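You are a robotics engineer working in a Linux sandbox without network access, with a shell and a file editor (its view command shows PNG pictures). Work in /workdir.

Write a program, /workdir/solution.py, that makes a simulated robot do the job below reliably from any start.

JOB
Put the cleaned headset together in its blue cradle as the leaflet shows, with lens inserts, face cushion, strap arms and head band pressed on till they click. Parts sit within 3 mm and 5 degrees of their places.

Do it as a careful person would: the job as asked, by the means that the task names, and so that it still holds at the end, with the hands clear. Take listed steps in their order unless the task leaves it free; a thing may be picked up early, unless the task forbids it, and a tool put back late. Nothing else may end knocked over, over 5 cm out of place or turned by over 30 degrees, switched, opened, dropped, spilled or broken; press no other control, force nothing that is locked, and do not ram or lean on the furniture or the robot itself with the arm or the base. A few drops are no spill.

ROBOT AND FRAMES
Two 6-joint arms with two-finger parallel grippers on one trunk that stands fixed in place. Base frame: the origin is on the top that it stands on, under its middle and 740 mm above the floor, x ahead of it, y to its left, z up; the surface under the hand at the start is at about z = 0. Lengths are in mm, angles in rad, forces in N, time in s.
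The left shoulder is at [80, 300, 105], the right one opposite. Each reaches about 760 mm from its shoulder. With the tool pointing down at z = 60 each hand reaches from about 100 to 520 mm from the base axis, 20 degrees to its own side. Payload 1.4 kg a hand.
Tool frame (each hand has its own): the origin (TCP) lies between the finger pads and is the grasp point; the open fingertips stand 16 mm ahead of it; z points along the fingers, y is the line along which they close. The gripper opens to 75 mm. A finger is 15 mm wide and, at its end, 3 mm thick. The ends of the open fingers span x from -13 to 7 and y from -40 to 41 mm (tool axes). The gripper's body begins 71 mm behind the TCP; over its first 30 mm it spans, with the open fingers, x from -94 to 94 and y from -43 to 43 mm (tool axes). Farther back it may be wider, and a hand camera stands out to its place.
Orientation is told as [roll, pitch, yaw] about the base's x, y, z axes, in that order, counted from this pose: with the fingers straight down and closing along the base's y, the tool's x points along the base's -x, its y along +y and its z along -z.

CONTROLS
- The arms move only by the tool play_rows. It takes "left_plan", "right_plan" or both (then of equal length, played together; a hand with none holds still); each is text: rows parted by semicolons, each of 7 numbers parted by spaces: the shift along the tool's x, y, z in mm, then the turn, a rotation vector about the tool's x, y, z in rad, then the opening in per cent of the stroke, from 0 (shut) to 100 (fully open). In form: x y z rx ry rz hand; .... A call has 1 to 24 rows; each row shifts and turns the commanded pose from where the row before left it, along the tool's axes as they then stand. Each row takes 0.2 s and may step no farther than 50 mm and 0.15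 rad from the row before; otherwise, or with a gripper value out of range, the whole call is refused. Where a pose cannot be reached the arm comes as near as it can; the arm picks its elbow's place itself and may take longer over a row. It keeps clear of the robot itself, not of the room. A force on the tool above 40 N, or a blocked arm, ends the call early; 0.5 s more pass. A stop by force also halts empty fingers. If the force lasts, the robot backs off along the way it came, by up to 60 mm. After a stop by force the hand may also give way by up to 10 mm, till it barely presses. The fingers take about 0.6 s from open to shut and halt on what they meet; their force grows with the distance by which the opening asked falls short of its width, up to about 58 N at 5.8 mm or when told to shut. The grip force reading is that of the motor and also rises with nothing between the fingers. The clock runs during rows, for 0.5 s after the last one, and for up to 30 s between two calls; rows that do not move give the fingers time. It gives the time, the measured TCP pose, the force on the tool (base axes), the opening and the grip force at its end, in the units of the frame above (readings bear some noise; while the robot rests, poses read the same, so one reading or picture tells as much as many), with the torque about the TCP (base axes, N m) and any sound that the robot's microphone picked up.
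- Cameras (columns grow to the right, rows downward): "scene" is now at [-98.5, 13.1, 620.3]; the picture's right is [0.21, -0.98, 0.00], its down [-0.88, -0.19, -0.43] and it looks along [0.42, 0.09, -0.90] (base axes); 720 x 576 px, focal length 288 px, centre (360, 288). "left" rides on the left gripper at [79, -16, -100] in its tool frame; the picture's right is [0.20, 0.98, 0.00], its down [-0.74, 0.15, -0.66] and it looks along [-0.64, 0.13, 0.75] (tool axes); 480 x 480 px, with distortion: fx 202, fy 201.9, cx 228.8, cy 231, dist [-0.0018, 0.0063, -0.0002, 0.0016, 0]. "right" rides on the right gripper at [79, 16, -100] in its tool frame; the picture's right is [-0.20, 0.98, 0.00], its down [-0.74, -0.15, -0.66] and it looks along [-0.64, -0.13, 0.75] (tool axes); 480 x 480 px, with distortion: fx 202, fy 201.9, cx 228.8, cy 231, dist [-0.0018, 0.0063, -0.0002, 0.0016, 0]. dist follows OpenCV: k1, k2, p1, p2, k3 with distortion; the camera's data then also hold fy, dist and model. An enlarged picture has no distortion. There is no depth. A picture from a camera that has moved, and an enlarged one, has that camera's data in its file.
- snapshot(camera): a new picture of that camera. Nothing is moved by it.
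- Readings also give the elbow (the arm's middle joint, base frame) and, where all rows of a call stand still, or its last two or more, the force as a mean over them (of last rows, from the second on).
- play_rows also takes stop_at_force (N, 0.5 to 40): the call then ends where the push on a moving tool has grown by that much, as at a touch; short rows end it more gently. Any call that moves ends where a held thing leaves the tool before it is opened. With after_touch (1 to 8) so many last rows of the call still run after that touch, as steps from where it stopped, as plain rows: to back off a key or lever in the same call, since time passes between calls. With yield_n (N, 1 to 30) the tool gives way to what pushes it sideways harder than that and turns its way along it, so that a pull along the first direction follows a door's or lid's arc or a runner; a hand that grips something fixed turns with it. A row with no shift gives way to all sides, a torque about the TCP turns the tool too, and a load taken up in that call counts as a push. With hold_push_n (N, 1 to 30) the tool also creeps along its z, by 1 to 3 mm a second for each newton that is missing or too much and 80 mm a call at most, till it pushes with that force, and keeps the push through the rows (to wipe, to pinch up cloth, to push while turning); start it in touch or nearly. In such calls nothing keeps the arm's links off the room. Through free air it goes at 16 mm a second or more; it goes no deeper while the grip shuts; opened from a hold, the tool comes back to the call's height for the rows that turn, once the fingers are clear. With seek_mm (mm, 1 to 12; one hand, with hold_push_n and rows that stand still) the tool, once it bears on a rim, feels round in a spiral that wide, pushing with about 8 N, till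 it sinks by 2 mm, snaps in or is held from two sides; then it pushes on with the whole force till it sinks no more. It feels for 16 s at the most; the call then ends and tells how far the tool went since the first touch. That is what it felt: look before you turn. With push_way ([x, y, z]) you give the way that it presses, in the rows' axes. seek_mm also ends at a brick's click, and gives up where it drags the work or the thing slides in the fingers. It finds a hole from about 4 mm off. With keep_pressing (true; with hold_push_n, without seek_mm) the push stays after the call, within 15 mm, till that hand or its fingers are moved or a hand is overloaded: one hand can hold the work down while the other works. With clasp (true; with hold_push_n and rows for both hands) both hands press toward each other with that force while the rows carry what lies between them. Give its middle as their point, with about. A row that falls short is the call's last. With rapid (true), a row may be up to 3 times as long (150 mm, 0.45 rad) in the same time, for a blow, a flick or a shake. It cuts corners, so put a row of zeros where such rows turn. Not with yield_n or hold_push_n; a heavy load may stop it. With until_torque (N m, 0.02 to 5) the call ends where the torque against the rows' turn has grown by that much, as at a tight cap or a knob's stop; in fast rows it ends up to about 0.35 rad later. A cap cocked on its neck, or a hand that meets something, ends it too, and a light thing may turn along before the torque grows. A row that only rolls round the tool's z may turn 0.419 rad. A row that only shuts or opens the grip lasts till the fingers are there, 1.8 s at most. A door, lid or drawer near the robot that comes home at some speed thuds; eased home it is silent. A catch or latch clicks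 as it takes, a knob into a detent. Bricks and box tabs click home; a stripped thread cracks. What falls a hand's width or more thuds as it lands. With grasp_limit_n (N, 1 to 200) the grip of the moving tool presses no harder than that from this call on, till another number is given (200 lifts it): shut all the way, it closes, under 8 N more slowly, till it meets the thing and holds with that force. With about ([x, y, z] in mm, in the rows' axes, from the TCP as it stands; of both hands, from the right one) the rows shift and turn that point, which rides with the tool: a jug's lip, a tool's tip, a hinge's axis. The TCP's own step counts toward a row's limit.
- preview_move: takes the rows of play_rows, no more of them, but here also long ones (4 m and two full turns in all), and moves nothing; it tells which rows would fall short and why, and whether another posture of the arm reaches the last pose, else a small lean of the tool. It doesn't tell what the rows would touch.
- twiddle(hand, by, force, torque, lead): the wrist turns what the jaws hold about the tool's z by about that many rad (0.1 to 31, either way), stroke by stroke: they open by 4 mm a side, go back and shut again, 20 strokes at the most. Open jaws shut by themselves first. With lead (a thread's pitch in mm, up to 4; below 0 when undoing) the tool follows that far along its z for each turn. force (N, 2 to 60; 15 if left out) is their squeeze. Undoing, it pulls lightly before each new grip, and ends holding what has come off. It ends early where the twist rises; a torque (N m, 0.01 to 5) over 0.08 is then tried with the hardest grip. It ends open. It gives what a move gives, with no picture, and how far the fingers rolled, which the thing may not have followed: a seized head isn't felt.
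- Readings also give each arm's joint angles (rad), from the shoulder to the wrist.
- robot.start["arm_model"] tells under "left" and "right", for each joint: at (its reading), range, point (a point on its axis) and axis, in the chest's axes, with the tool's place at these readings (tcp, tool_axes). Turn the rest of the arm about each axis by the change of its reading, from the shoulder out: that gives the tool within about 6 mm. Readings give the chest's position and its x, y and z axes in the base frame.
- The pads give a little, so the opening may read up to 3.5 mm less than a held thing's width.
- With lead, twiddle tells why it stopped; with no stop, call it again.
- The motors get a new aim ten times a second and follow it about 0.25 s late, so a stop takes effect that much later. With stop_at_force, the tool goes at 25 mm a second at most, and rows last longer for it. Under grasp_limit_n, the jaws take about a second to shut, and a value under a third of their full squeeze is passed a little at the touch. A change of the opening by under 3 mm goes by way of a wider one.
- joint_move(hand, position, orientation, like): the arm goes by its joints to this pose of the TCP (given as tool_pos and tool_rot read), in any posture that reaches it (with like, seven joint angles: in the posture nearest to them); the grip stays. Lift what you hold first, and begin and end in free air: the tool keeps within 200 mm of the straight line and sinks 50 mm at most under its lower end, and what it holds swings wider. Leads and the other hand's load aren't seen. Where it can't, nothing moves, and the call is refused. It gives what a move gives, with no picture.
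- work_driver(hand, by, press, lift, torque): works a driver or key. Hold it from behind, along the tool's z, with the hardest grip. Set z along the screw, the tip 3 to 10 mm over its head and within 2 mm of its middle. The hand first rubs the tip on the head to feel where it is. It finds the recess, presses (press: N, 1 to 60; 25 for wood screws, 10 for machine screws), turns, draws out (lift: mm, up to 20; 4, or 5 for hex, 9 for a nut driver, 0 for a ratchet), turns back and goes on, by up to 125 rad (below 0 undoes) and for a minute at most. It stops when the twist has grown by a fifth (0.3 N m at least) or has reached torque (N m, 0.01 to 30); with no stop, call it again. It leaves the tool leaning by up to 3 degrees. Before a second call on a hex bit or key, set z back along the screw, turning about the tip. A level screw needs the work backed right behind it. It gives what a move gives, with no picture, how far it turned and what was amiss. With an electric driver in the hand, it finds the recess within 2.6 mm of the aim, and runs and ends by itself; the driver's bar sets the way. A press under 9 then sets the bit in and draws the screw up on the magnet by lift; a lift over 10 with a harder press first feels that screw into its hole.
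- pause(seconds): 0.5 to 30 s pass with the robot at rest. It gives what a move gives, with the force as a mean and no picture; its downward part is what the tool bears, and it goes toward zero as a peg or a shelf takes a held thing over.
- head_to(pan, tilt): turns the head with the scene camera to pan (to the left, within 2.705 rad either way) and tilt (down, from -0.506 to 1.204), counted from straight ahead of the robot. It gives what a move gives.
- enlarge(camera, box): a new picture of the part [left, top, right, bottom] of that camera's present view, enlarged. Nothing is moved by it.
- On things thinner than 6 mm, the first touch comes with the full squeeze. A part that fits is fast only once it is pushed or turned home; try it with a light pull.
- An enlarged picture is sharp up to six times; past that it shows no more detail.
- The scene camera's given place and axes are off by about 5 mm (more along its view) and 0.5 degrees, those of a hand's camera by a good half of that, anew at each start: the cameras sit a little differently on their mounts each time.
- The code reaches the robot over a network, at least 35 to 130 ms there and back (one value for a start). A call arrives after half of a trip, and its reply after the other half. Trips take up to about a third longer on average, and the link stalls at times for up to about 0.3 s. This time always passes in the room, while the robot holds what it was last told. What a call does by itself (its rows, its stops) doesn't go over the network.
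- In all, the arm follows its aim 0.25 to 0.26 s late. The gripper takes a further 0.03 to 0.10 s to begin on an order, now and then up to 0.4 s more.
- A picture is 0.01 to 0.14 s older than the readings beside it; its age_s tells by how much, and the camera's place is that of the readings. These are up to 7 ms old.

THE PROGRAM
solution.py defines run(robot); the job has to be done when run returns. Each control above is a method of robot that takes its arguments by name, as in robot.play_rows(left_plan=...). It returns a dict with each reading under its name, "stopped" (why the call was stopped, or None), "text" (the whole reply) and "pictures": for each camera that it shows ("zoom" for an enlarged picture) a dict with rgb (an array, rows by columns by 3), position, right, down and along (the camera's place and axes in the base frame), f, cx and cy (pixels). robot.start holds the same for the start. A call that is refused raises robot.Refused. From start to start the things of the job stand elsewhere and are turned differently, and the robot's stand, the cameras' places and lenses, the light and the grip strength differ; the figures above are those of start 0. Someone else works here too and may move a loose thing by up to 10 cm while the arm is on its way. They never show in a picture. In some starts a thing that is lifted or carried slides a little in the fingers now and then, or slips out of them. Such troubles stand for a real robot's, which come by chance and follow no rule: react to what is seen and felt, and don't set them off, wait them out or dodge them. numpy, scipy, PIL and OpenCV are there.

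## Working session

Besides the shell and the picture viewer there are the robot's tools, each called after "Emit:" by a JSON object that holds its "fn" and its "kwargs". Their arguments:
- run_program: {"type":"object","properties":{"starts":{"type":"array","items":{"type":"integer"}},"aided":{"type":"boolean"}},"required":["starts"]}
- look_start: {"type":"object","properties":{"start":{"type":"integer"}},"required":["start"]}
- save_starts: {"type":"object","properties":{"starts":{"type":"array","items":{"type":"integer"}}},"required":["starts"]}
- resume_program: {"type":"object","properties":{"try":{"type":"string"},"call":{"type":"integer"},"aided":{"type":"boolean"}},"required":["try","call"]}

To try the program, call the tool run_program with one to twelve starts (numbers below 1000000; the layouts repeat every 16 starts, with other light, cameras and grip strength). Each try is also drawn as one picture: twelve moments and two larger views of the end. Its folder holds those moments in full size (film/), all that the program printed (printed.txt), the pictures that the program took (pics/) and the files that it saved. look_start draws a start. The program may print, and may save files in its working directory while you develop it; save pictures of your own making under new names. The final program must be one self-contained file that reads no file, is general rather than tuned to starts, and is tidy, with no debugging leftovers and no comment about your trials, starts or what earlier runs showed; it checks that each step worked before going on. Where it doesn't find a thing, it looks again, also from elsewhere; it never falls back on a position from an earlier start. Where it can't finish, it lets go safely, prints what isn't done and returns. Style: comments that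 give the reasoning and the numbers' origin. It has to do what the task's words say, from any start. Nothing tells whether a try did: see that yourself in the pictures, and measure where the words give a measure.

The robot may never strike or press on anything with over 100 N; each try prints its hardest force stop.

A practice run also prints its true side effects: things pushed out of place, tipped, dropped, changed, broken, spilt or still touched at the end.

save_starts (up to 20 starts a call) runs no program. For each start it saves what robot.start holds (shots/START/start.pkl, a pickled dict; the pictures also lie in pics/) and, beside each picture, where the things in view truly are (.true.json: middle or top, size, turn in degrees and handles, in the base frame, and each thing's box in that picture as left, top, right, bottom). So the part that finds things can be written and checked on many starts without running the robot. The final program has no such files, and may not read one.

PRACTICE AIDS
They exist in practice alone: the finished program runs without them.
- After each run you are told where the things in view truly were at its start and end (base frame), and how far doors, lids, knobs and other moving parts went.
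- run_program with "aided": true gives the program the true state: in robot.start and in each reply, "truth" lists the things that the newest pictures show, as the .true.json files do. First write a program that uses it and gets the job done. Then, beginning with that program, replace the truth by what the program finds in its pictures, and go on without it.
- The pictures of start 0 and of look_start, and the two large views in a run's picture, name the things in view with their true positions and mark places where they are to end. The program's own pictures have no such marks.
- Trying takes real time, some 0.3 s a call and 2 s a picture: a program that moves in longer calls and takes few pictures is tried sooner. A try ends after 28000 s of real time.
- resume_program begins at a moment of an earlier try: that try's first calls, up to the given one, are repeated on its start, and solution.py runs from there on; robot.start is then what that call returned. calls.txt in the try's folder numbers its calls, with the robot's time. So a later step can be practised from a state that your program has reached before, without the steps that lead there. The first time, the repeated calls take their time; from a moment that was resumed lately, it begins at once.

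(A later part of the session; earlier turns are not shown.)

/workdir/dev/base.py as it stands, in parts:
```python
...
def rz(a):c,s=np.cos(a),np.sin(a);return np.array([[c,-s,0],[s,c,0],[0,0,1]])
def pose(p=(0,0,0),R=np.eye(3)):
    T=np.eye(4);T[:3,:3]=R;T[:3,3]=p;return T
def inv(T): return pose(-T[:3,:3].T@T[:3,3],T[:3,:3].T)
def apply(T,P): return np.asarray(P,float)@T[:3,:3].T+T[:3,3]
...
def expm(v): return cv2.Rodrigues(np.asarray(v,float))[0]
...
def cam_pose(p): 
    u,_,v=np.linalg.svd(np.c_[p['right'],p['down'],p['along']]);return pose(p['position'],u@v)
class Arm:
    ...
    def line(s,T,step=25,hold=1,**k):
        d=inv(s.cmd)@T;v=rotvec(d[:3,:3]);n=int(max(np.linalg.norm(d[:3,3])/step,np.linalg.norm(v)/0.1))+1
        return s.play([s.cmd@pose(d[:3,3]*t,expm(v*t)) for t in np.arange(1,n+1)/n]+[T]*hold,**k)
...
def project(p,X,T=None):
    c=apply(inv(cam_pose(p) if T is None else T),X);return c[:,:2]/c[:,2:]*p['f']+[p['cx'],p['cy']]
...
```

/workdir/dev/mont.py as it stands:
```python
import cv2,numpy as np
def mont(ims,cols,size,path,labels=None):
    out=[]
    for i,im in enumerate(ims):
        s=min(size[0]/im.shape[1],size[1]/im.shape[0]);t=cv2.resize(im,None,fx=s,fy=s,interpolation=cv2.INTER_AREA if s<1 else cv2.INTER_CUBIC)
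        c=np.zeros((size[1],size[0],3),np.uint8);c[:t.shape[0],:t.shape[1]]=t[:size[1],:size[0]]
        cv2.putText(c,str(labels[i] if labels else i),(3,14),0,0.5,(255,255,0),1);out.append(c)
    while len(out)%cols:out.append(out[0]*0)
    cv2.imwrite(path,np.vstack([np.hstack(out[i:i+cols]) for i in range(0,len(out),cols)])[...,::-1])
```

View /workdir/pics/a.png

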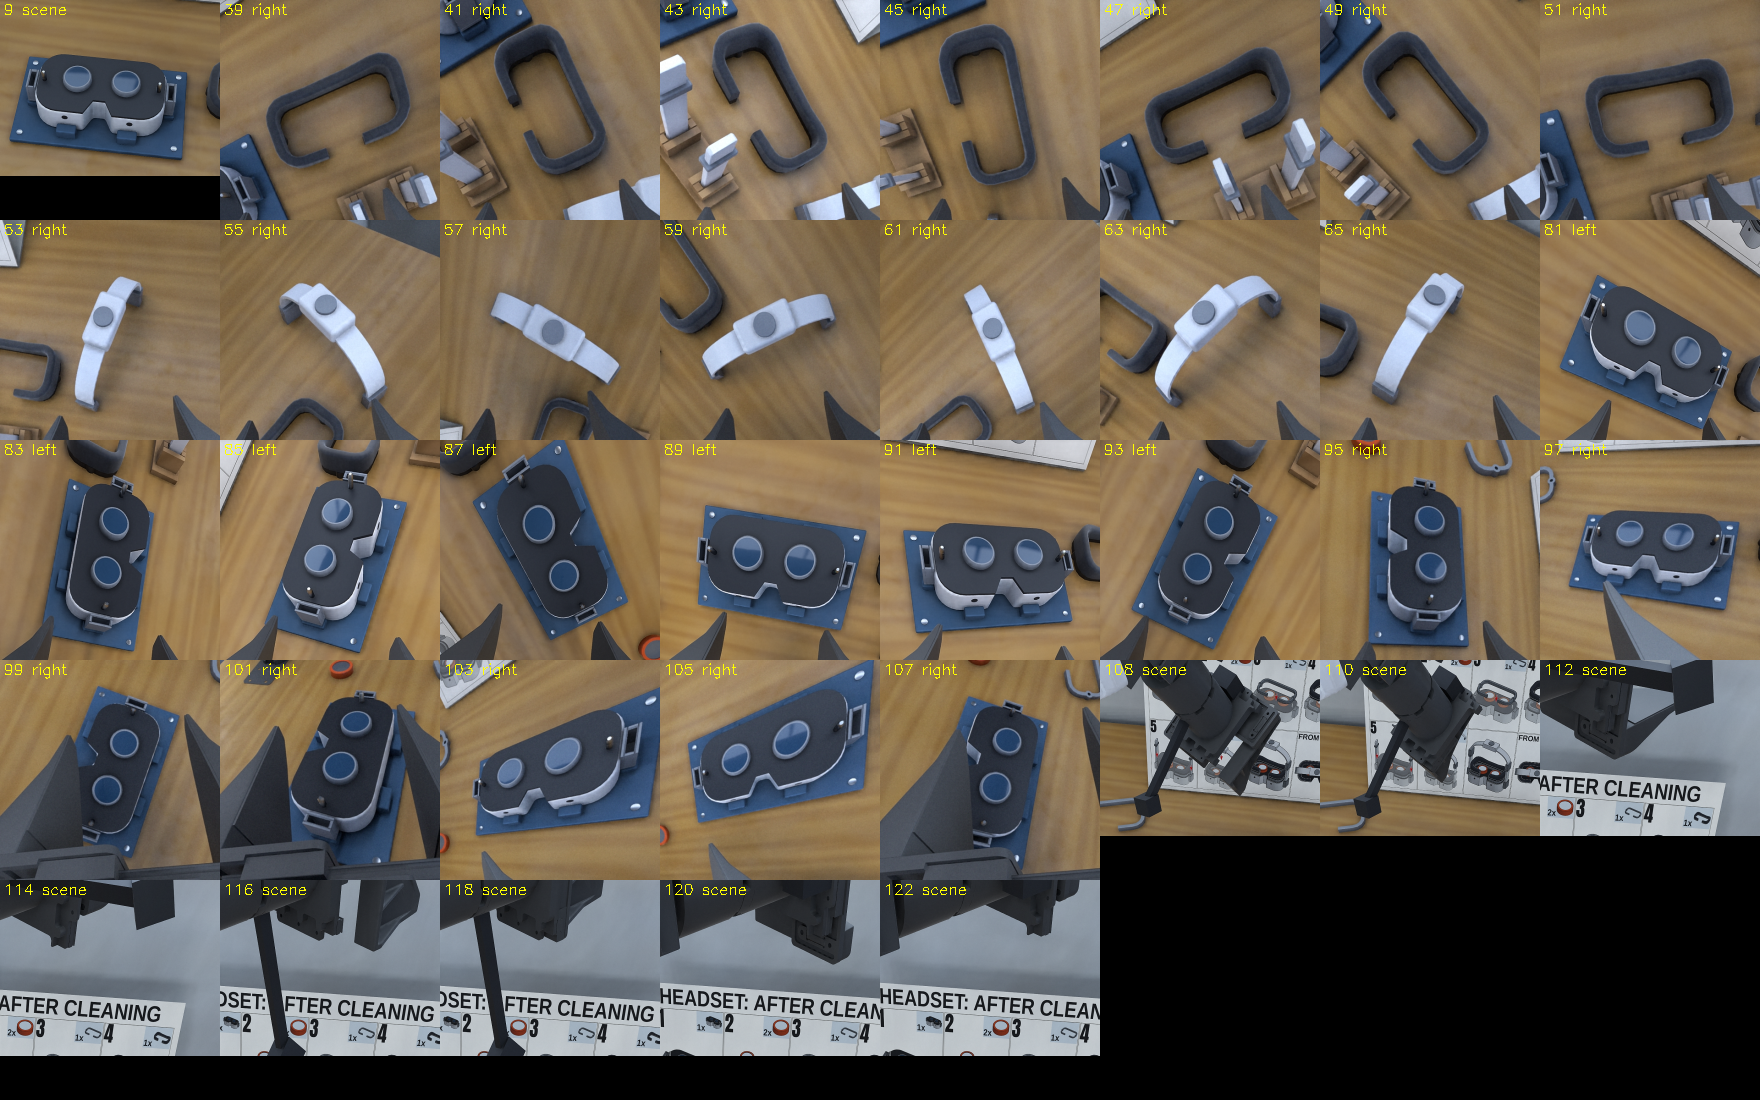

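```bash
cd /workdir; cat > dev/rect.py <<'EOF'
import sys;sys.path.insert(0,'/workdir/dev')
from base import *
def rect(p,T,z,ext,res=4,cam=None,grid=10,plane='xy'):
    xs=np.arange(ext[0],ext[1],1/res);ys=np.arange(ext[3],ext[2],-1/res)
    X,Y=np.meshgrid(xs,ys);X=X.ravel();Y=Y.ravel();Z=np.full(X.size,z)
    P={'xy':np.c_[X,Y,Z],'xz':np.c_[X,Z,Y],'yz':np.c_[Z,X,Y]}[plane]
    uv=project(p,apply(T,P),cam).astype(np.float32).reshape(len(ys),len(xs),2)
    im=cv2.remap(p['rgb'],uv[...,0],uv[...,1],cv2.INTER_CUBIC)
    im=(255*(im/255.)**0.7).astype(np.uint8);o=im.copy()
    for x in range(int(np.ceil(ext[0]/grid))*grid,int(ext[1]),grid):
        u=int((x-ext[0])*res);cv2.line(o,(u,0),(u,len(ys)),(0,255,0),1);cv2.putText(im,str(x),(u+1,10),0,.33,(255,255,255))
    for y in range(int(np.ceil(ext[2]/grid))*grid,int(ext[3]),grid):
        v=int((ext[3]-y)*res);cv2.line(o,(0,v),(len(xs),v),(0,255,0),1);cv2.putText(im,str(y),(1,v-1),0,.33,(255,255,255))
    return cv2.addWeighted(im,.75,o,.25,0)
def TP(th): return pose([*th['centre'][:2],0],rz(np.radians(th['yaw'])))
EOF
python3 - <<'EOF'
import sys;sys.path.insert(0,'dev')
from rect import *
import json
p=json.load(open('runs/002_start0/pics/006_zoom.json'));p['rgb']=cv2.imread('runs/002_start0/pics/006_zoom.png')[...,::-1]
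T=pose([310,150,0],rz(-np.pi/2))
def bp(uv,z):
    C=inv(T)@cam_pose(p);d=C[:3,:3]@np.r_[(np.array(uv)-[p['cx'],p['cy']])/p['f'],1];return (C[:3,3]+d*(z-C[2,3])/d[2]).round(1)
print('screws',[bp(u,8) for u in[(157,143),(644,229),(69,373),(590,471)]])
print('plate',[bp(u,8) for u in[(139,121),(678,214),(35,396),(614,503)]])
for z in(52,56,60,64,70):
    print(z,'lens',[bp(u,z) for u in[(275,194),(441,223)]],'pin',bp((552,238),z),bp((551,267),z),'notch',[bp(u,z) for u in[(278,318),(320,280),(361,286),(377,339)]],'sock',[bp(u,z) for u in[(585,242),(618,247),(607,309),(570,303)]])
D=pickle.load(open('runs/004_start1/data.pkl','rb'))
th={t['name']:t for t in D['things']}
a=rect(p,T,56,(-120,120,-70,70))
b=rect(D['shots'][1]['pic'],TP(th['spacer frame']),10,(-120,120,-55,55))
cv2.imwrite('pics/a.png',np.vstack([a,b])[...,::-1])
EOF
```

```text
screws [array([-115.3,   51.1,    8. ]), array([91.3, 49.9,  8. ]), array([-116.1,  -64.5,    8. ]), array([ 91.4, -65.3,   8. ])]
plate [array([-126. ,   60.6,    8. ]), array([103.6,  60.2,   8. ]), array([-125.8,  -77.3,    8. ]), array([102.9, -77. ,   8. ])]
52 lens [array([-46. ,   3.9,  52. ]), array([19. ,  3.8, 52. ])] pin [61.5  5.7 52. ] [63.7 -7.3 52. ] notch [array([-30.1, -50.5,  52. ]), array([-19.2, -30.9,  52. ]), array([ -3.6, -30.3,  52. ]), array([  7.8, -51.8,  52. ])] sock [array([74. ,  6.5, 52. ]), array([86.5,  6.8, 52. ]), array([ 87.7, -21.4,  52. ]), array([ 73.8, -21.7,  52. ])]
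56 lens [array([-44.7,   1. ,  56. ]), array([19.8,  0.9, 56. ])] pin [62.   2.8 56. ] [ 64.3 -10.1  56. ] notch [array([-28.9, -53. ,  56. ]), array([-18.1, -33.5,  56. ]), array([ -2.6, -33. ,  56. ]), array([  8.7, -54.3,  56. ])] sock [array([74.4,  3.6, 56. ]), array([86.9,  3.9, 56. ]), array([ 88.1, -24.2,  56. ]), array([ 74.3, -24.4,  56. ])]
60 lens [array([-43.4,  -1.9,  60. ]), array([20.7, -2. , 60. ])] pin [62.5 -0.1 60. ] [ 64.8 -13.   60. ] notch [array([-27.7, -55.5,  60. ]), array([-17. , -36.2,  60. ]), array([ -1.6, -35.7,  60. ]), array([  9.6, -56.8,  60. ])] sock [array([74.9,  0.7, 60. ]), array([87.2,  1. , 60. ]), array([ 88.4, -26.9,  60. ]), array([ 74.7, -27.1,  60. ])]
64 lens [array([-42.1,  -4.8,  64. ]), array([21.5, -4.9, 64. ])] pin [63. -3. 64.] [ 65.3 -15.8  64. ] notch [array([-26.5, -58. ,  64. ]), array([-15.9, -38.9,  64. ]), array([ -0.6, -38.3,  64. ]), array([ 10.5, -59.3,  64. ])] sock [array([75.3, -2.3, 64. ]), array([87.6, -2. , 64. ]), array([ 88.8, -29.6,  64. ]), array([ 75.2, -29.8,  64. ])]
70 lens [array([-40.2,  -9.2,  70. ]), array([22.7, -9.3, 70. ])] pin [63.8 -7.4 70. ] [ 66.1 -20.   70. ] notch [array([-24.8, -61.8,  70. ]), array([-14.3, -42.8,  70. ]), array([  0.8, -42.3,  70. ]), array([ 11.9, -63.1,  70. ])] sock [array([76. , -6.7, 70. ]), array([88.1, -6.3, 70. ]), array([ 89.3, -33.7,  70. ]), array([ 75.8, -33.9,  70. ])]
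```

View /workdir/pics/a.png

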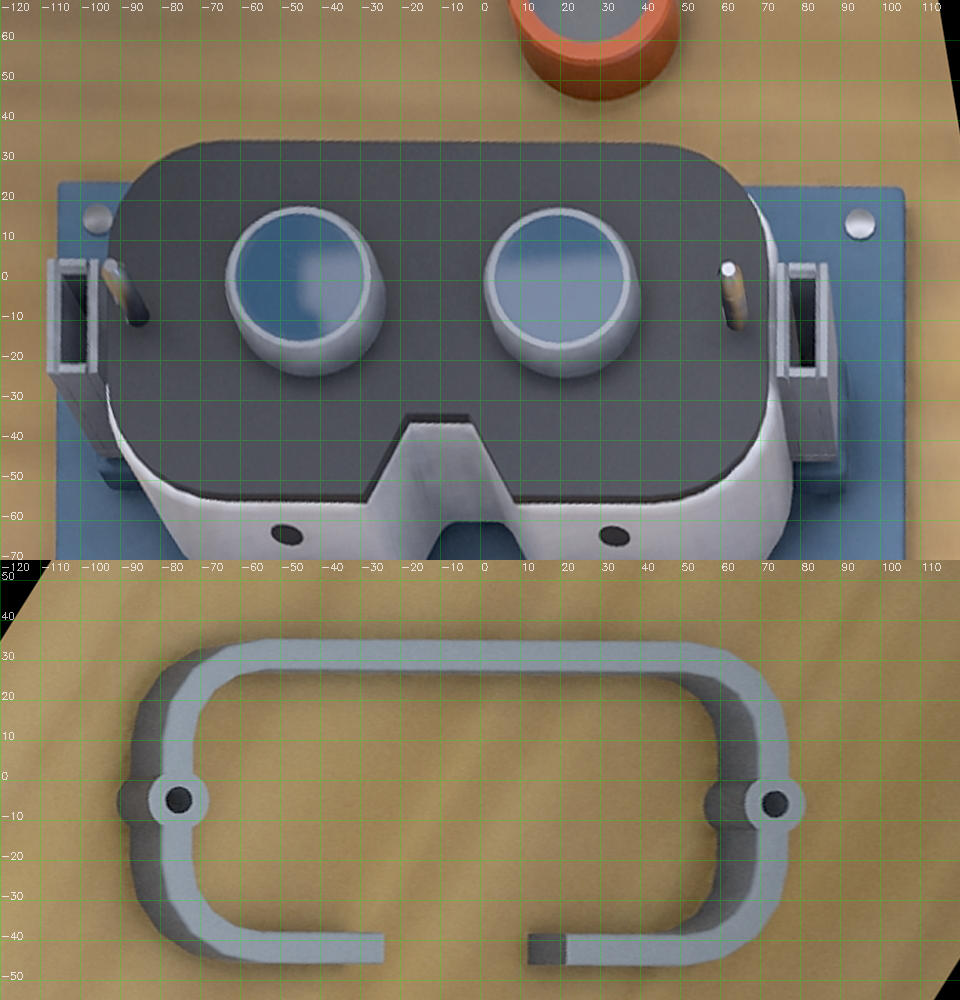

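```bash
cd /workdir; cat > dev/vis.py <<'EOF'
from base import *
def loft(rings):
    """A closed solid through rings of equally many points: (vertices, triangles)."""
    rings=np.asarray(rings,float);k,n,_=rings.shape
    V=np.vstack([rings.reshape(-1,3),rings[0].mean(0),rings[-1].mean(0)])
    i=np.arange(n);j=(i+1)%n
    F=[np.c_[j,i,np.full(n,k*n)],np.c_[i+(k-1)*n,j+(k-1)*n,np.full(n,k*n+1)]]
    for a in range(0,(k-1)*n,n): F+=[np.c_[i+a,j+a,j+a+n],np.c_[i+a,j+a+n,i+a+n]]
    F=np.vstack(F)
    return V,(F if np.linalg.det(V[F]).sum()>0 else F[:,::-1])
def at_z(xy,z): return np.c_[xy,np.full(len(xy),float(z))]
def lathe(x,y,profile,n=28):
    a=np.arange(n)*2*np.pi/n;k=1+(1-np.cos(np.pi/n))*0.67
    return loft([at_z(np.c_[x+k*r*np.cos(a),y+k*r*np.sin(a)],z) for r,z in profile])
def rounded(a,b,r,n):
    t=np.linspace(0,np.pi/2,n+1)
    return np.vstack([np.c_[sx*(a-r)+r*np.cos(t+u),sy*(b-r)+r*np.sin(t+u)] for sx,sy,u in((1,-1,-np.pi/2),(1,1,0),(-1,1,np.pi/2),(-1,-1,np.pi))])
def block(x,y,a,b,z0,z1,r=0):
    if r==0: return loft([at_z(np.array([[a,-b],[a,b],[-a,b],[-a,-b]])+[x,y],z) for z in(z0,z1)])
    lv=[(r,z0),(.29*r,z0+.29*r),(0,z0+r),(0,z1-r),(.29*r,z1-.29*r),(r,z1)]
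    return loft([at_z(rounded(a-d,b-d,max(r-d,0.05),2)+[x,y],z) for d,z in lv])
def sweep(path,sections):
    d=np.diff(path,axis=0);d/=np.linalg.norm(d,axis=1)[:,None]
    t=np.vstack([d[:1],d[1:]+d[:-1],d[-1:]]);t/=np.linalg.norm(t,axis=1)[:,None]
    return [np.c_[p+np.outer(s[:,0],[u[1],-u[0]]),s[:,1]] for p,u,s in zip(path,t,sections)]
class Mesh:
    def __init__(m,solids):
        V=[];F=[];n=0;tag=[]
        for k,(v,f) in enumerate(solids): V.append(v);F.append(f+n);n+=len(v);tag+=[k]*len(f)
        m.V=np.vstack(V);m.F=np.vstack(F);m.tag=np.array(tag)
        t=m.V[m.F];N=np.cross(t[:,1]-t[:,0],t[:,2]-t[:,0]);m.N=N/(np.linalg.norm(N,axis=1)[:,None]+1e-12)
        e=np.sort(m.F[:,[0,1,1,2,2,0]].reshape(-1,2),1);o=np.lexsort(e.T)
        m.E=e[o[::2]];m.EF=(o//3).reshape(-1,2)
        c=(m.N[m.EF[:,0]]*m.N[m.EF[:,1]]).sum(1)
        keep=c<0.99999;m.E=m.E[keep];m.EF=m.EF[keep];m.crease=c[keep]<0.5
    def facing(m,T):
        eye=inv(T)[:3,3];return ((eye-m.V[m.F[:,0]])*m.N).sum(1)>0
    def depth(m,T,xy):
        """1/z of the nearest surface along the rays (x,y,1); 0 where none."""
        t=apply(T,m.V)[m.F[m.facing(T)]]
        det=np.linalg.det(t);t=t[np.abs(det)>1e-6]
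        out=np.zeros(len(xy),np.float32)
        if not len(t) or not len(xy):return out
        W=np.linalg.inv(t).astype(np.float32);r=np.c_[xy,np.ones(len(xy))].astype(np.float32)
        a,b,c=(r@W[:,:,k].T for k in range(3))
        return np.where(np.minimum(np.minimum(a,b),c)>=0,a+b+c,0).max(1)
    def outline(m,T,pic,gap=5,hide=()):
        f=m.facing(T)[m.EF];sil=f[:,0]!=f[:,1];idx=np.flatnonzero(sil|(f[:,0]&m.crease))
        P=apply(T,m.V)[m.E[idx]];ok=P[:,:,2].min(1)>15;idx=idx[ok];P=P[ok]
        uv=P[:,:,:2]/P[:,:,2:]*pic['f'];L=np.minimum(np.linalg.norm(uv[:,1]-uv[:,0],axis=1),2000)
        cum=np.cumsum(L);s=np.arange(gap/2,cum[-1] if len(cum) else 0,gap);k=np.searchsorted(cum,s);t=1-(cum[k]-s)/L[k]
        w=t/P[k,1,2];t=w/(w+(1-t)/P[k,0,2])
        X=P[k,0]+t[:,None]*(P[k,1]-P[k,0]);xy=X[:,:2]/X[:,2:]
        d=(uv[k,1]-uv[k,0])/L[k,None];n=np.c_[d[:,1],-d[:,0]]
        face=np.where(f[idx[k],0],m.EF[idx[k],0],m.EF[idx[k],1])
        back=np.where(f[idx[k],0],m.EF[idx[k],1],m.EF[idx[k],0])
        out=(m.N[face]+m.N[back])@T[:3,:3].T
        n*=np.where((n*(out[:,:2]-out[:,2:]*xy)).sum(1)<0,-1,1)[:,None]
        H,W=pic['rgb'].shape[:2];px=xy*pic['f']+[pic['cx'],pic['cy']]
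        ok=np.flatnonzero((px>3).all(1)&(px<[W-4,H-4]).all(1))
        ok=ok[m.depth(T,xy[ok]+n[ok]*0.3/pic['f'])<1/(X[ok,2]-0.8)]
        for other,To in hide:
            for side in(-3,3): ok=ok[other.depth(To,xy[ok]+n[ok]*side/pic['f'])<1/(X[ok,2]-1.5)]
        return dict(edge=idx[k][ok],t=t[ok],X=apply(inv(T),X[ok]),uv=px[ok],n=n[ok],sil=sil[idx[k]][ok],tag=m.tag[face][ok])
def prep(pic):
    if 'lab' not in pic:
        im=cv2.GaussianBlur(pic['rgb'].astype(np.float32),(0,0),0.8)
        pic['lab']=im
    return pic['lab']
def profiles(pic,uv,n,reach):
    im=prep(pic);s=np.arange(-reach-2,reach+2.01,1.0);tn=np.c_[-n[:,1],n[:,0]];acc=0
    for o in(-1.5,0,1.5):
        g=(uv[:,None]+o*tn[:,None]+s[None,:,None]*n[:,None]-PIX).astype(np.float32)
        acc=acc+cv2.remap(im,g[...,0],g[...,1],cv2.INTER_LINEAR,borderMode=cv2.BORDER_REPLICATE)
    return acc/3
PIX=0.5
def find_edges(pic,uv,n,reach,K=3):
    p=profiles(pic,uv,n,reach);d=p[:,2:]-p[:,:-2]
    g=np.sqrt((d**2).sum(2));lum=(p[:,2:]+p[:,:-2]).mean(2)/2
    a,b,c=g[:,:-2],g[:,1:-1],g[:,2:]
    peak=(b>a)&(b>=c);st=np.where(peak,b/(lum[:,1:-1]+40),0)
    off=np.arange(-reach,reach+1)[None]+0.5*(a-c)/np.minimum(a-2*b+c,-1e-6)
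    o=np.argsort(-st,1)[:,:K];r=np.arange(len(uv))[:,None]
    st=st[r,o];return np.where(st>0.06,off[r,o],99),st
def coarse(pic,s,reach,turns=(0,),scales=(1,),k=2):
    im=cv2.resize(prep(pic),None,fx=1/k,fy=1/k,interpolation=cv2.INTER_AREA)
    gx=cv2.Sobel(im,cv2.CV_32F,1,0)/4;gy=cv2.Sobel(im,cv2.CV_32F,0,1)/4;lum=im.mean(2)+40
    R=int(reach/k);maps=[]
    for a in np.arange(8)*np.pi/8:
        u=np.sqrt(((gx*np.cos(a)+gy*np.sin(a))**2).sum(2))/lum;v=np.sqrt(((gy*np.cos(a)-gx*np.sin(a))**2).sum(2))/lum
        r=np.maximum(u-1.5*v,0);r=r/(r+0.15)
        maps.append(cv2.copyMakeBorder(cv2.GaussianBlur(r,(0,0),0.8),R+60,R+60,R+60,R+60,cv2.BORDER_CONSTANT,value=0.1))
    step=max(1,len(s['uv'])//350);uv=s['uv'][::step];ang=np.arctan2(s['n'][::step,1],s['n'][::step,0]);c=uv.mean(0);best=(-1,)
    for t in turns:
        for sc in scales:
            w=c+sc*(uv-c)@rz(t)[:2,:2].T;ij=np.clip(np.floor(w/k).astype(int)+60,0,np.array(im.shape[1::-1])+119)
            acc=np.zeros((2*R+1,2*R+1),np.float32)
            for (x,y),b in zip(ij,np.round((ang+t)/(np.pi/8)).astype(int)%8): acc+=maps[b][y:y+2*R+1,x:x+2*R+1]
            y,x=np.unravel_index(acc.argmax(),acc.shape)
            if acc[y,x]>best[0]:best=(acc[y,x],t,sc,np.array([x-R,y-R])*k)
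    _,t,sc,sh=best
    return c+sh+sc*(s['uv']-c)@rz(t)[:2,:2].T,best[0]/len(uv)
def proj(pic,X): return X[:,:2]/X[:,2:]*pic['f']+[pic['cx'],pic['cy']]
def jac(pic,T,X,n):
    """d(pixel along n)/d(twist of the thing in its own frame)."""
    c=apply(T,X);g=pic['f']/c[:,2:]*np.c_[n,-(n*c[:,:2]).sum(1)/c[:,2]]@T[:3,:3]
    return np.c_[g,np.cross(X,g)]
def step(T,x): return T@pose(x[:3],expm(x[3:]))
def track(m,T,pic,reach=0,hide=(),lam=None):
    lam=np.diag([1/10]*3+[1/0.1]*3)**2*4 if lam is None else lam
    if reach:
        s=m.outline(T,pic,5,hide);w,_=coarse(pic,s,reach,np.arange(-3,4)*0.025,(0.96,0.98,1,1.02,1.04))
        for i in range(4):
            n=np.repeat(np.eye(2),len(w),0);X=np.vstack([s['X']]*2);J=jac(pic,T,X,n);r=(w-proj(pic,apply(T,s['X']))).T.ravel()
            T=step(T,np.linalg.solve(J.T@J+lam*30,J.T@r))
    for reach,sig in((8,4),(6,2),(4,1.2),(3,0.8)):
        s=m.outline(T,pic,4,hide);off,st=find_edges(pic,s['uv'],s['n'],reach)
        for i in range(5):
            r=off-((proj(pic,apply(T,s['X']))-s['uv'])*s['n']).sum(1)[:,None]
            w=st/(st+0.15)/(1+(r/sig)**2)**2;b=w.argmax(1);j=np.arange(len(b));r=r[j,b];w=w[j,b]
            J=jac(pic,T,s['X'],s['n']);T=step(T,np.linalg.solve((J.T*w)@J+lam,(J.T*w)@r))
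    s['hit']=s['uv']+s['n']*off[j,b][:,None];s['r']=r;s['w']=w
    return T,s
def draw(pic,s,k=2):
    im=cv2.resize((255*(pic['rgb']/255.)**0.7).astype(np.uint8),None,fx=k,fy=k,interpolation=cv2.INTER_CUBIC)
    for s in (s if isinstance(s,list) else [s]):
        for p,r in zip(s['uv'],s.get('r',np.zeros(len(s['uv'])))):
            cv2.circle(im,tuple(int(v*16) for v in p*k-0.5),int(16*0.9),(0,255,0) if abs(r)<1 else (255,0,0),-1,cv2.LINE_AA,4)
    return im
EOF
cat > dev/models.py <<'EOF'
from vis import *
VIS=dict(px=115,py=69,pz=8,sx=104,sy=58,sr=4,sz=9,a=83.5,b=44.5,r=28,n0=19,n1=8,nd=24,zt=54,zb=52,wa=85,wb=46,wr=30,lx=32,ly=6,lr=18,lz=62,gr=16,pinx=75,piny=0,pinr=2.5,pinz=70,s0=86,s1=98,sw=14,szt=54,sz0=18,i0=89,i1=95,iw=11.5,camx=42,camz=40)
def visor(p):
    g=type('P',(),p)
    def face(a,b,r,d=0): return np.vstack([rounded(a,b,r,6),[[-g.n0+d,-b],[-g.n1+d,-g.nd-d],[g.n1-d,-g.nd-d],[g.n0-d,-b]]])
    S=[block(0,0,g.px,g.py,0,g.pz,1.),loft([at_z(face(g.wa,g.wb,g.wr),z) for z in(8,g.zb)]),loft([at_z(face(g.a,g.b,g.r),z) for z in(g.zb,g.zt)])]
    for s in(-1,1):
        S+=[lathe(s*g.sx,t*g.sy,[(g.sr,g.pz),(g.sr*.75,g.sz)],12) for t in(-1,1)]
        S+=[lathe(s*g.lx,g.ly,[(g.lr,g.zt),(g.lr,g.lz-1),(g.lr-.3,g.lz-.3),(g.lr-1,g.lz)]),lathe(s*g.lx,g.ly,[(g.gr,g.lz-1),(g.gr,g.lz+.1)])]
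        S+=[lathe(s*g.pinx,g.piny,[(g.pinr,g.zt),(g.pinr,g.pinz-2),(g.pinr-1,g.pinz)],10)]
        S+=[block(s*(g.s0+g.s1)/2,g.piny,(g.s1-g.s0)/2,g.sw,g.sz0,g.szt),block(s*(g.i0+g.i1)/2,g.piny,(g.i1-g.i0)/2,g.iw,g.szt-1,g.szt+.05)]
        S+=[block(s*40,t*53,13,6,8,22,1.5) for t in(-1,1)]
    return Mesh(S)
def cpath(g,n=4,extra=()): 
    r=rounded(g.a,g.b,g.r,n);k=n+1
    mid=[[x,g.b] for x in extra]
    return np.vstack([[[g.gap,-g.b]],r[:2*k]]+([mid] if mid else [])+[r[2*k:],[[-g.gap,-g.b]]])
SPA=dict(a=75,b=37,r=24,gap=23,w=3.75,h=10,bx=75,by=0,br=7.5,hr=3.3)
def spacer(p):
    g=type('P',(),p);path=cpath(g)
    S=[loft(sweep(path,[np.array([[-g.w,0],[g.w,0],[g.w,g.h],[-g.w,g.h]])]*len(path)))]
    for s in(-1,1): S+=[lathe(s*g.bx,g.by,[(g.br,0),(g.br,g.h+.02)],16),lathe(s*g.bx,g.by,[(g.hr,g.h-1),(g.hr,g.h+.1)],12)]
    return Mesh(S)
EOF
cat > dev/calib.py <<'EOF'
import sys;sys.path.insert(0,'/workdir/dev')
from models import *
from mont import mont
from rect import TP,rect
np.set_printoptions(precision=2,suppress=True,linewidth=200)
def views(name,runs=(('004_start1',99),('005_start4',25),('005_start11',99))):
    out=[]
    for run,last in runs:
        D=pickle.load(open(f'/workdir/runs/{run}/data.pkl','rb'));th=[t for t in D['things'] if t['name']==name]
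        k=0
        for i,s in enumerate(D['shots'][:last]):
            if s['name']==name and not s['kind'].endswith('full'):
                t=th[0]
                if s['kind']=='scene':t=th[k];k+=1
                out.append([s['pic'],inv(cam_pose(s['pic']))@TP(t),f'{run[-2:]}:{i}',s])
    return out
def bundle(make,p,free,V,iters=4,reach=(6,4,3,3),sigs=(2,1.2,.8,.6)):
    p=dict(p)
    for it in range(iters):
        m=make(p);ms=[]
        for k in free: ms.append(make({**p,k:p[k]+0.01}).V)
        A=np.eye(len(free))*0.3;b=np.zeros(len(free));blocks=[]
        for v in V:
            pic,T=v[:2];s=m.outline(T,pic,3);off,st=find_edges(pic,s['uv'],s['n'],reach[it])
            w=st/(st+0.15)/(1+(off/sigs[it])**2)**2;bb=w.argmax(1);j=np.arange(len(bb));r=off[j,bb];w=w[j,bb]
            J=jac(pic,T,s['X'],s['n']);E=m.E[s['edge']];t=s['t'][:,None]
            G=np.array([((((W-m.V)[E[:,0]]*(1-t)+(W-m.V)[E[:,1]]*t)/0.01)*J[:,:3]).sum(1) for W in ms]).T
            H=np.linalg.inv((J.T*w)@J+np.diag([.01]*3+[100]*3));C=(J.T*w)@G
            A+=(G.T*w)@G-C.T@H@C;b+=(G.T*w)@r-C.T@H@(J.T*w)@r;blocks.append((H,C,(J.T*w)@r))
        x=np.linalg.solve(A,b)
        for k,d in zip(free,x):p[k]+=float(d)
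        for v,(H,C,g) in zip(V,blocks):v[1]=step(v[1],H@(g-C@x))
    return p,dict(zip(free,np.sqrt(np.diag(np.linalg.inv(A)))))
def show(p): print(', '.join(f'{k}={v:.2f}' for k,v in p.items()))
EOF
cat > /tmp/t.py <<'EOF'
import sys;sys.path.insert(0,'/workdir/dev')
from calib import *
V=views('headset visor');m=visor(VIS);print(len(m.F))
ims=[]
for v in V:
    t=time.time();v[1],s=track(m,v[1],v[0],60);print(v[2],len(s['r']),(np.abs(s['r'])<1).mean().round(2),round(time.time()-t,2),end=' | ')
    ims.append(draw(v[0],s))
mont(ims,4,(450,420),'pics/a.png')
pickle.dump(V,open('/tmp/V.pkl','wb'))
EOF
python3 /tmp/t.py
```

```text
2024
t4:9 1886 0.58 0.19 | 11:9 1884 0.56 0.17 | 11:81 1254 0.6 0.15 | 11:83 1281 0.59 0.15 | 11:85 1233 0.58 0.15 | 11:87 1246 0.57 0.15 | 11:89 1312 0.59 0.13 | 11:91 1218 0.61 0.16 | 11:93 1189 0.65 0.14 | 11:95 1264 0.62 0.16 | 11:97 1185 0.66 0.18 | 
```

View /workdir/pics/a.png

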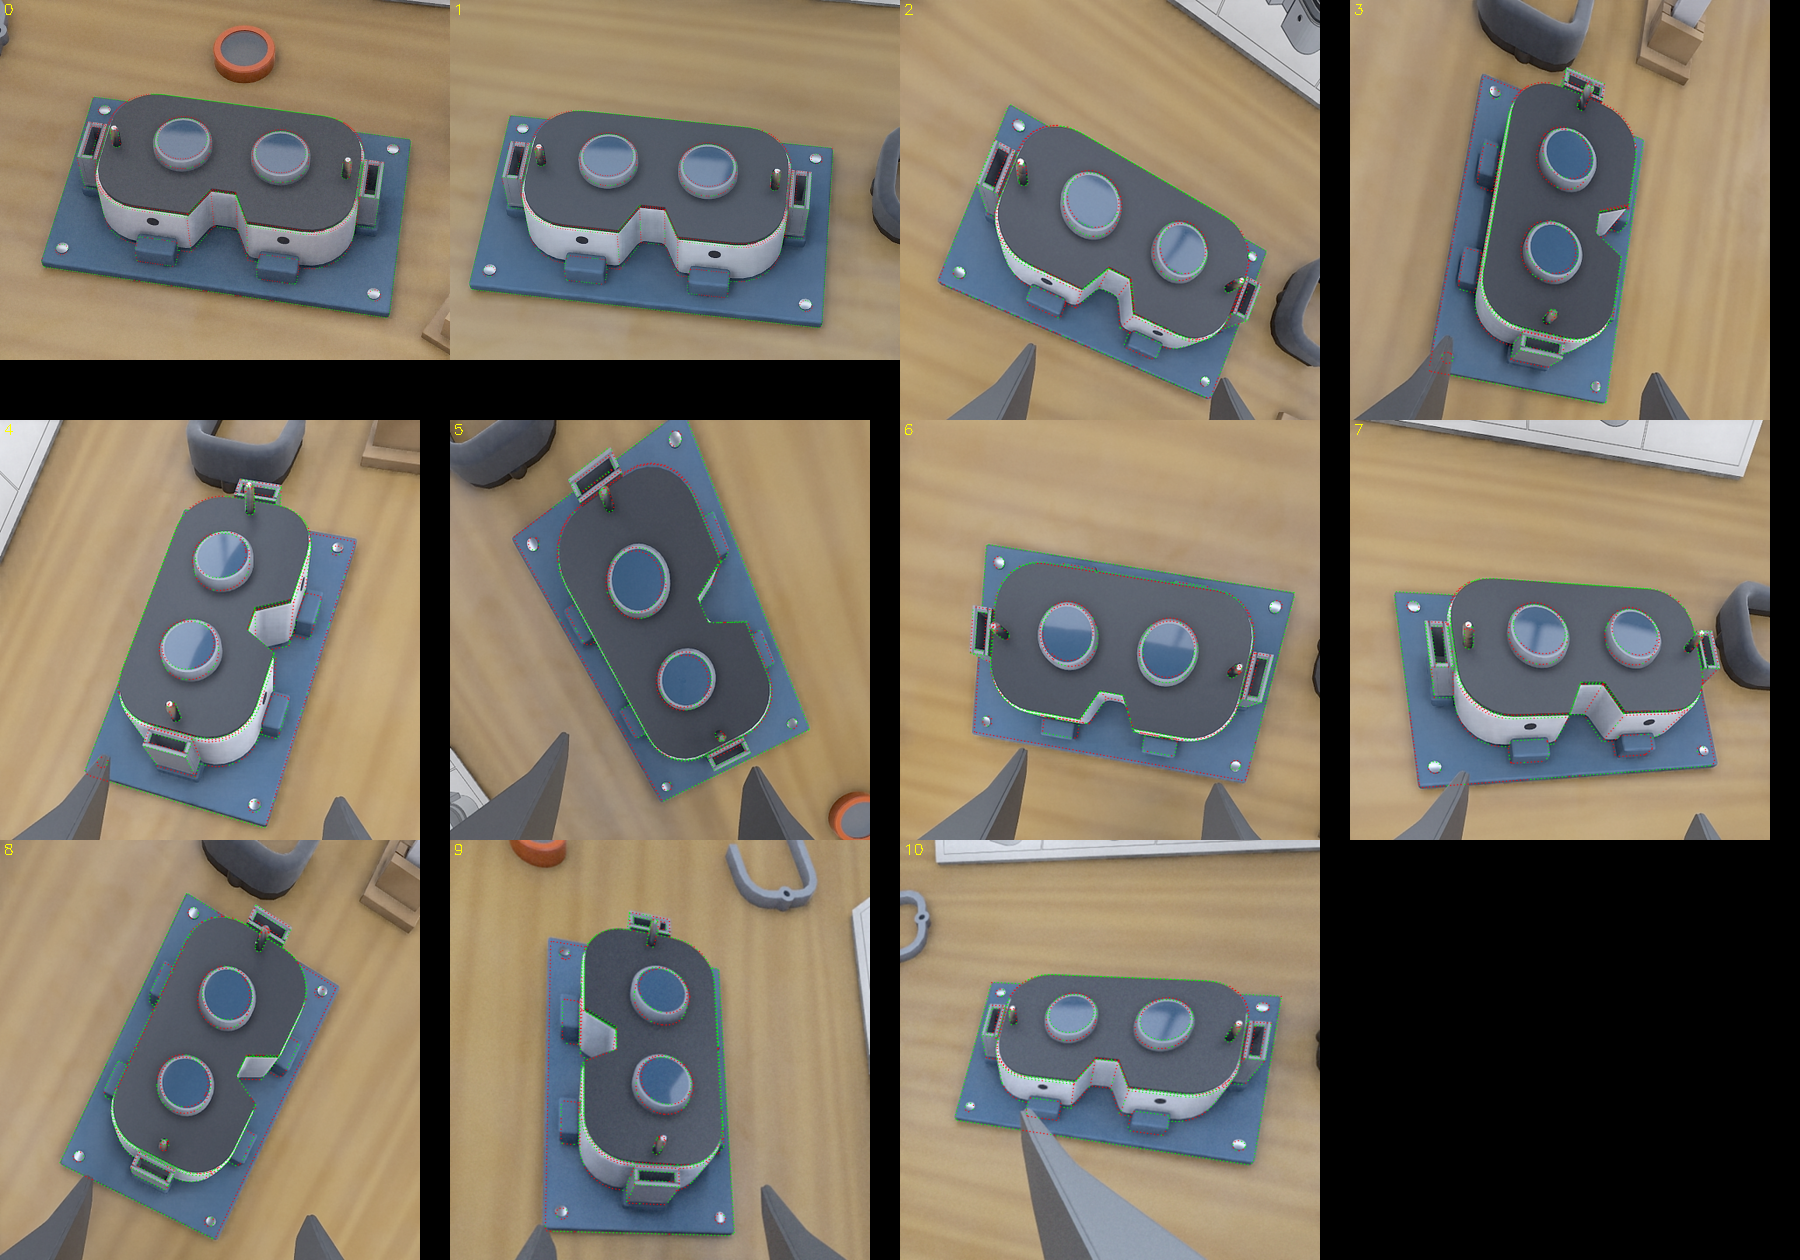

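```bash
cd /workdir; python3 - <<'EOF'
s=open('dev/models.py').read()
s=s.replace("block(s*40,t*53,13,6,8,22,1.5)","block(s*g.bx,t*g.by,g.ba,g.bb,6,g.bz,1.5)").replace("camx=42,camz=40","bx=40,by=53,ba=13,bb=6,bz=22")
open('dev/models.py','w').write(s)
EOF
cat > /tmp/t.py <<'EOF'
import sys;sys.path.insert(0,'/workdir/dev')
from calib import *
V=pickle.load(open('/tmp/V.pkl','rb'))
p=VIS
free=[k for k in p if k not in('pinx','zt')]
for i in range(4):
    p,sd=bundle(visor,p,free,V)
    m=visor(p)
    for v in V: v[1],s=track(m,v[1],v[0])
show(p);show(sd)
ims=[]
for v in V:
    v[1],s=track(m,v[1],v[0]);print(v[2],(np.abs(s['r'])<1).mean().round(2),end=' | ')
    ims.append(draw(v[0],s,3))
cv2.imwrite('pics/a.png',ims[1][200:1500,:2160][...,::-1])
pickle.dump((V,p),open('/tmp/V2.pkl','wb'))
EOF
python3 /tmp/t.py
```

```text
px=115.17, py=69.87, pz=9.27, sx=103.58, sy=58.27, sr=3.82, sz=8.60, a=83.07, b=44.86, r=29.28, n0=18.84, n1=7.95, nd=24.40, zt=54.00, zb=50.28, wa=85.11, wb=46.49, wr=30.02, lx=32.24, ly=5.21, lr=17.32, lz=61.98, gr=16.80, pinx=75.00, piny=-0.11, pinr=2.73, pinz=71.24, s0=85.47, s1=98.22, sw=14.46, szt=53.88, sz0=18.97, i0=88.05, i1=94.86, iw=11.53, bx=40.18, by=53.26, ba=13.02, bb=6.79, bz=23.42
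px=0.09, py=0.06, pz=0.10, sx=0.10, sy=0.08, sr=0.04, sz=1.83, a=0.06, b=0.04, r=0.09, n0=0.07, n1=0.06, nd=0.05, zb=0.05, wa=0.07, wb=0.05, wr=0.15, lx=0.04, ly=0.04, lr=0.03, lz=0.07, gr=0.03, piny=0.04, pinr=0.04, pinz=0.14, s0=0.07, s1=0.07, sw=0.04, szt=0.06, sz0=0.23, i0=0.08, i1=0.08, iw=0.08, bx=0.07, by=0.09, ba=0.08, bb=0.11, bz=0.30
t4:9 0.84 | 11:9 0.82 | 11:81 0.83 | 11:83 0.82 | 11:85 0.77 | 11:87 0.85 | 11:89 0.88 | 11:91 0.84 | 11:93 0.85 | 11:95 0.79 | 11:97 0.79 | 
```

View /workdir/pics/a.png

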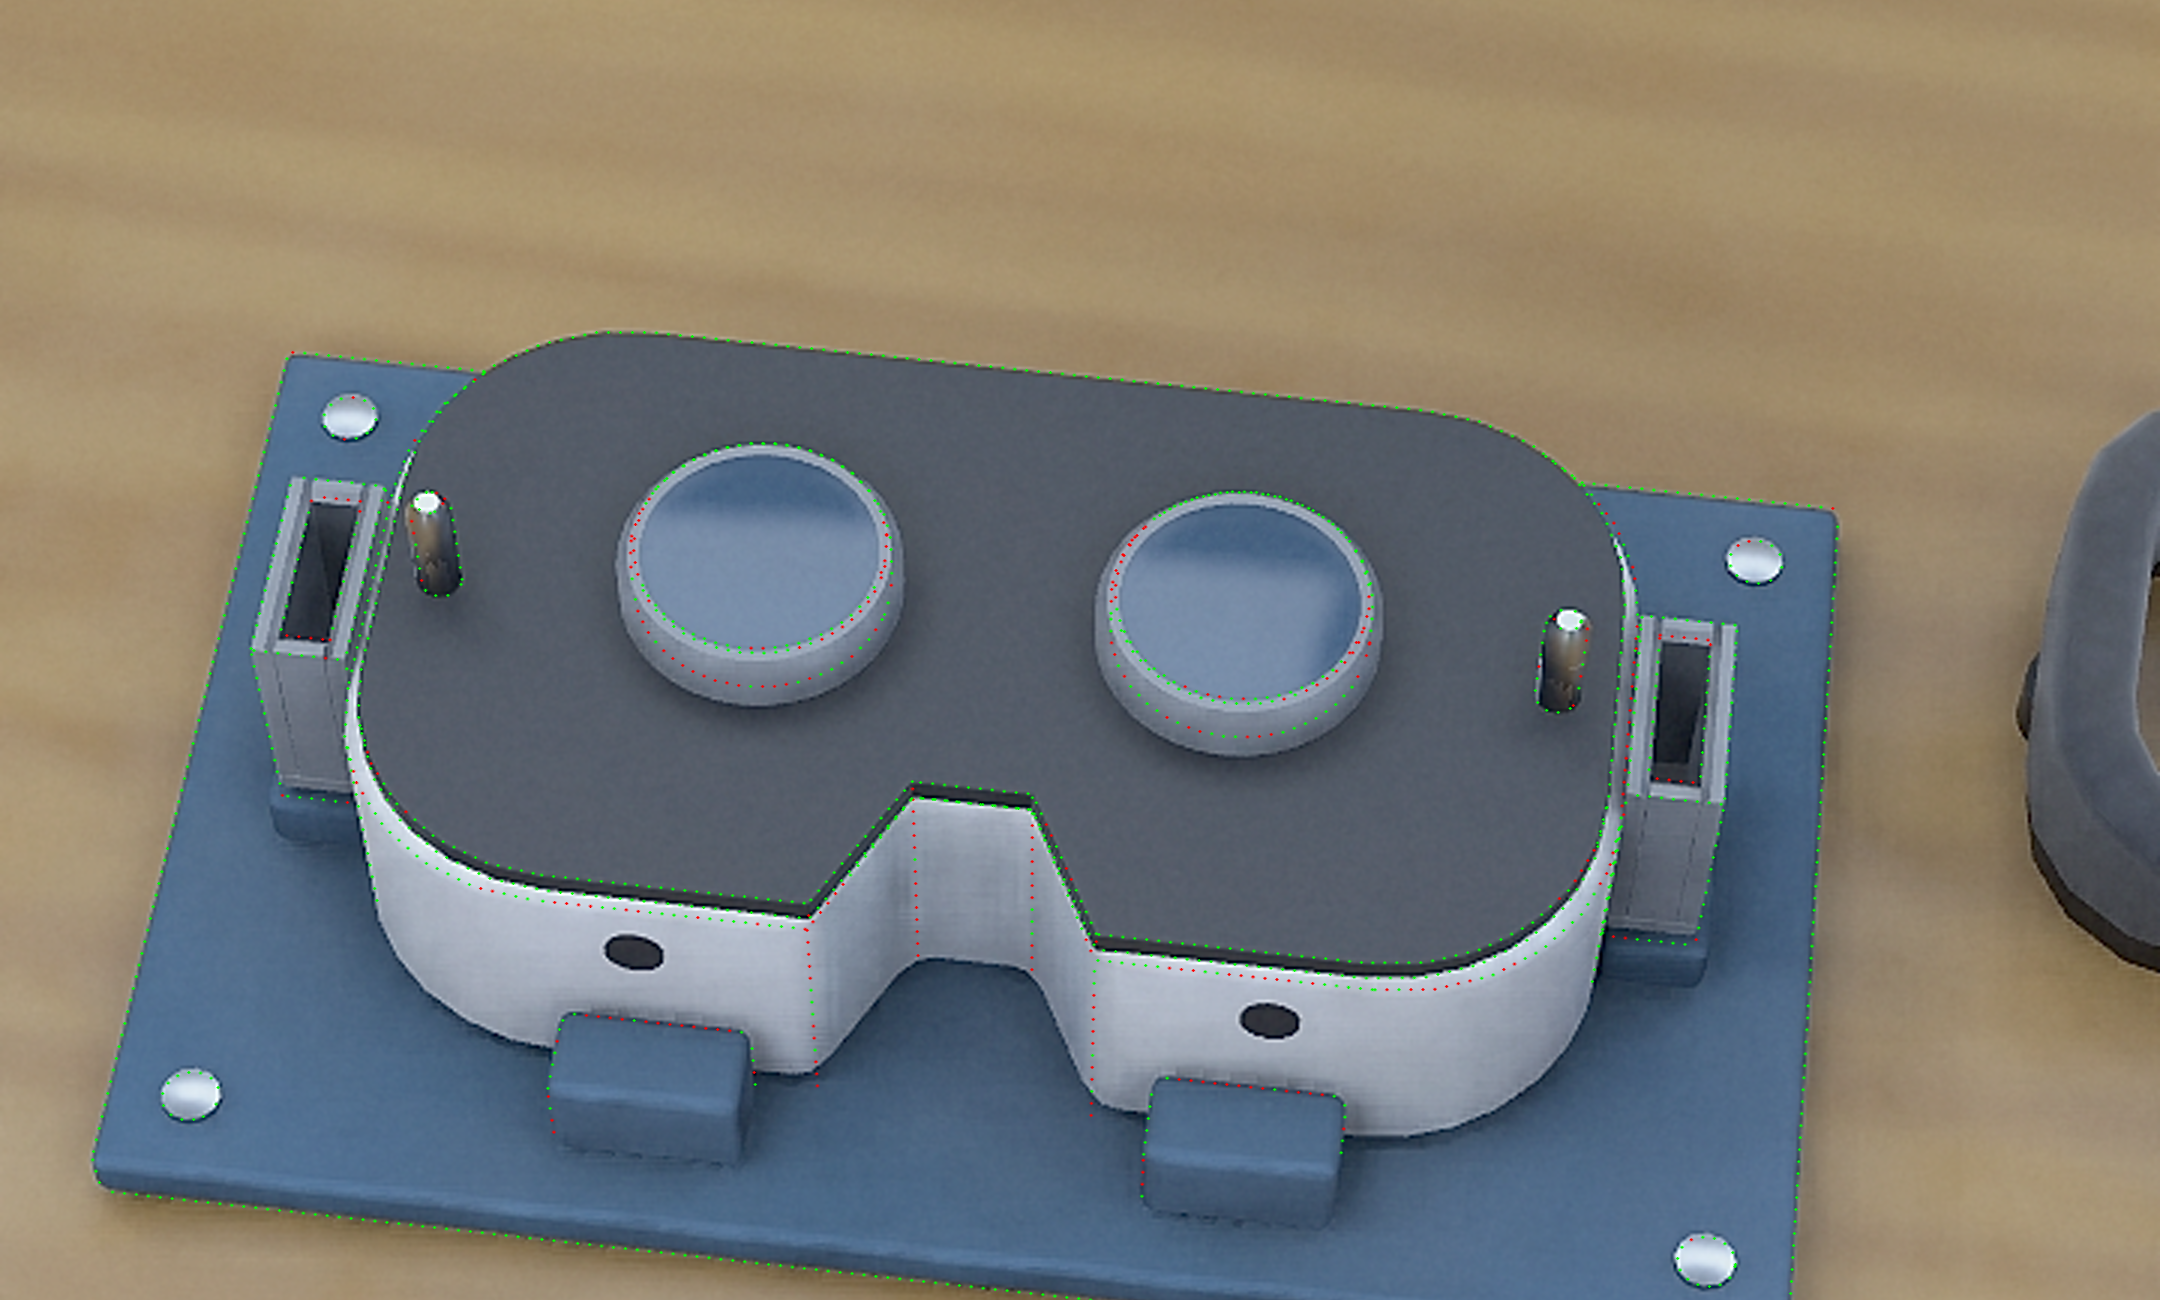

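```bash
cd /workdir; cat > /tmp/t.py <<'EOF'
import sys;sys.path.insert(0,'/workdir/dev')
from calib import *
B=views('head band');C=views('face cushion');S=views('strap arm');L=views('lens insert')
print([v[2] for v in B],[v[2] for v in C],[v[2] for v in S])
g=lambda V,n:[v for v in V if v[2]==n][0][0]['rgb']
import json
film=cv2.imread(sorted(__import__('glob').glob('runs/005_start11/pics/*_right.png'))[-1])
mont([g(B,'11:63'),g(B,'11:55'),g(C,'11:41'),g(C,'11:47'),g(S,'t1:21'),g(S,'t1:11'),g(S,'t1:13'),g(L,'t1:4')],4,(480,480),'pics/a.png')
EOF
python3 /tmp/t.py
```

```text
['t1:7', 't1:23', 't1:25', 't1:27', 't1:29', 't1:31', 't1:33', 't1:35', 't4:7', '11:7', '11:53', '11:55', '11:57', '11:59', '11:61', '11:63', '11:65'] ['t1:6', 't4:6', '11:6', '11:39', '11:41', '11:43', '11:45', '11:47', '11:49', '11:51'] ['t1:3', 't1:5', 't1:9', 't1:11', 't1:13', 't1:15', 't1:17', 't1:19', 't1:21', 't4:3', 't4:5', '11:3', '11:5', '11:25', '11:27', '11:29', '11:31', '11:33', '11:35', '11:37']
```

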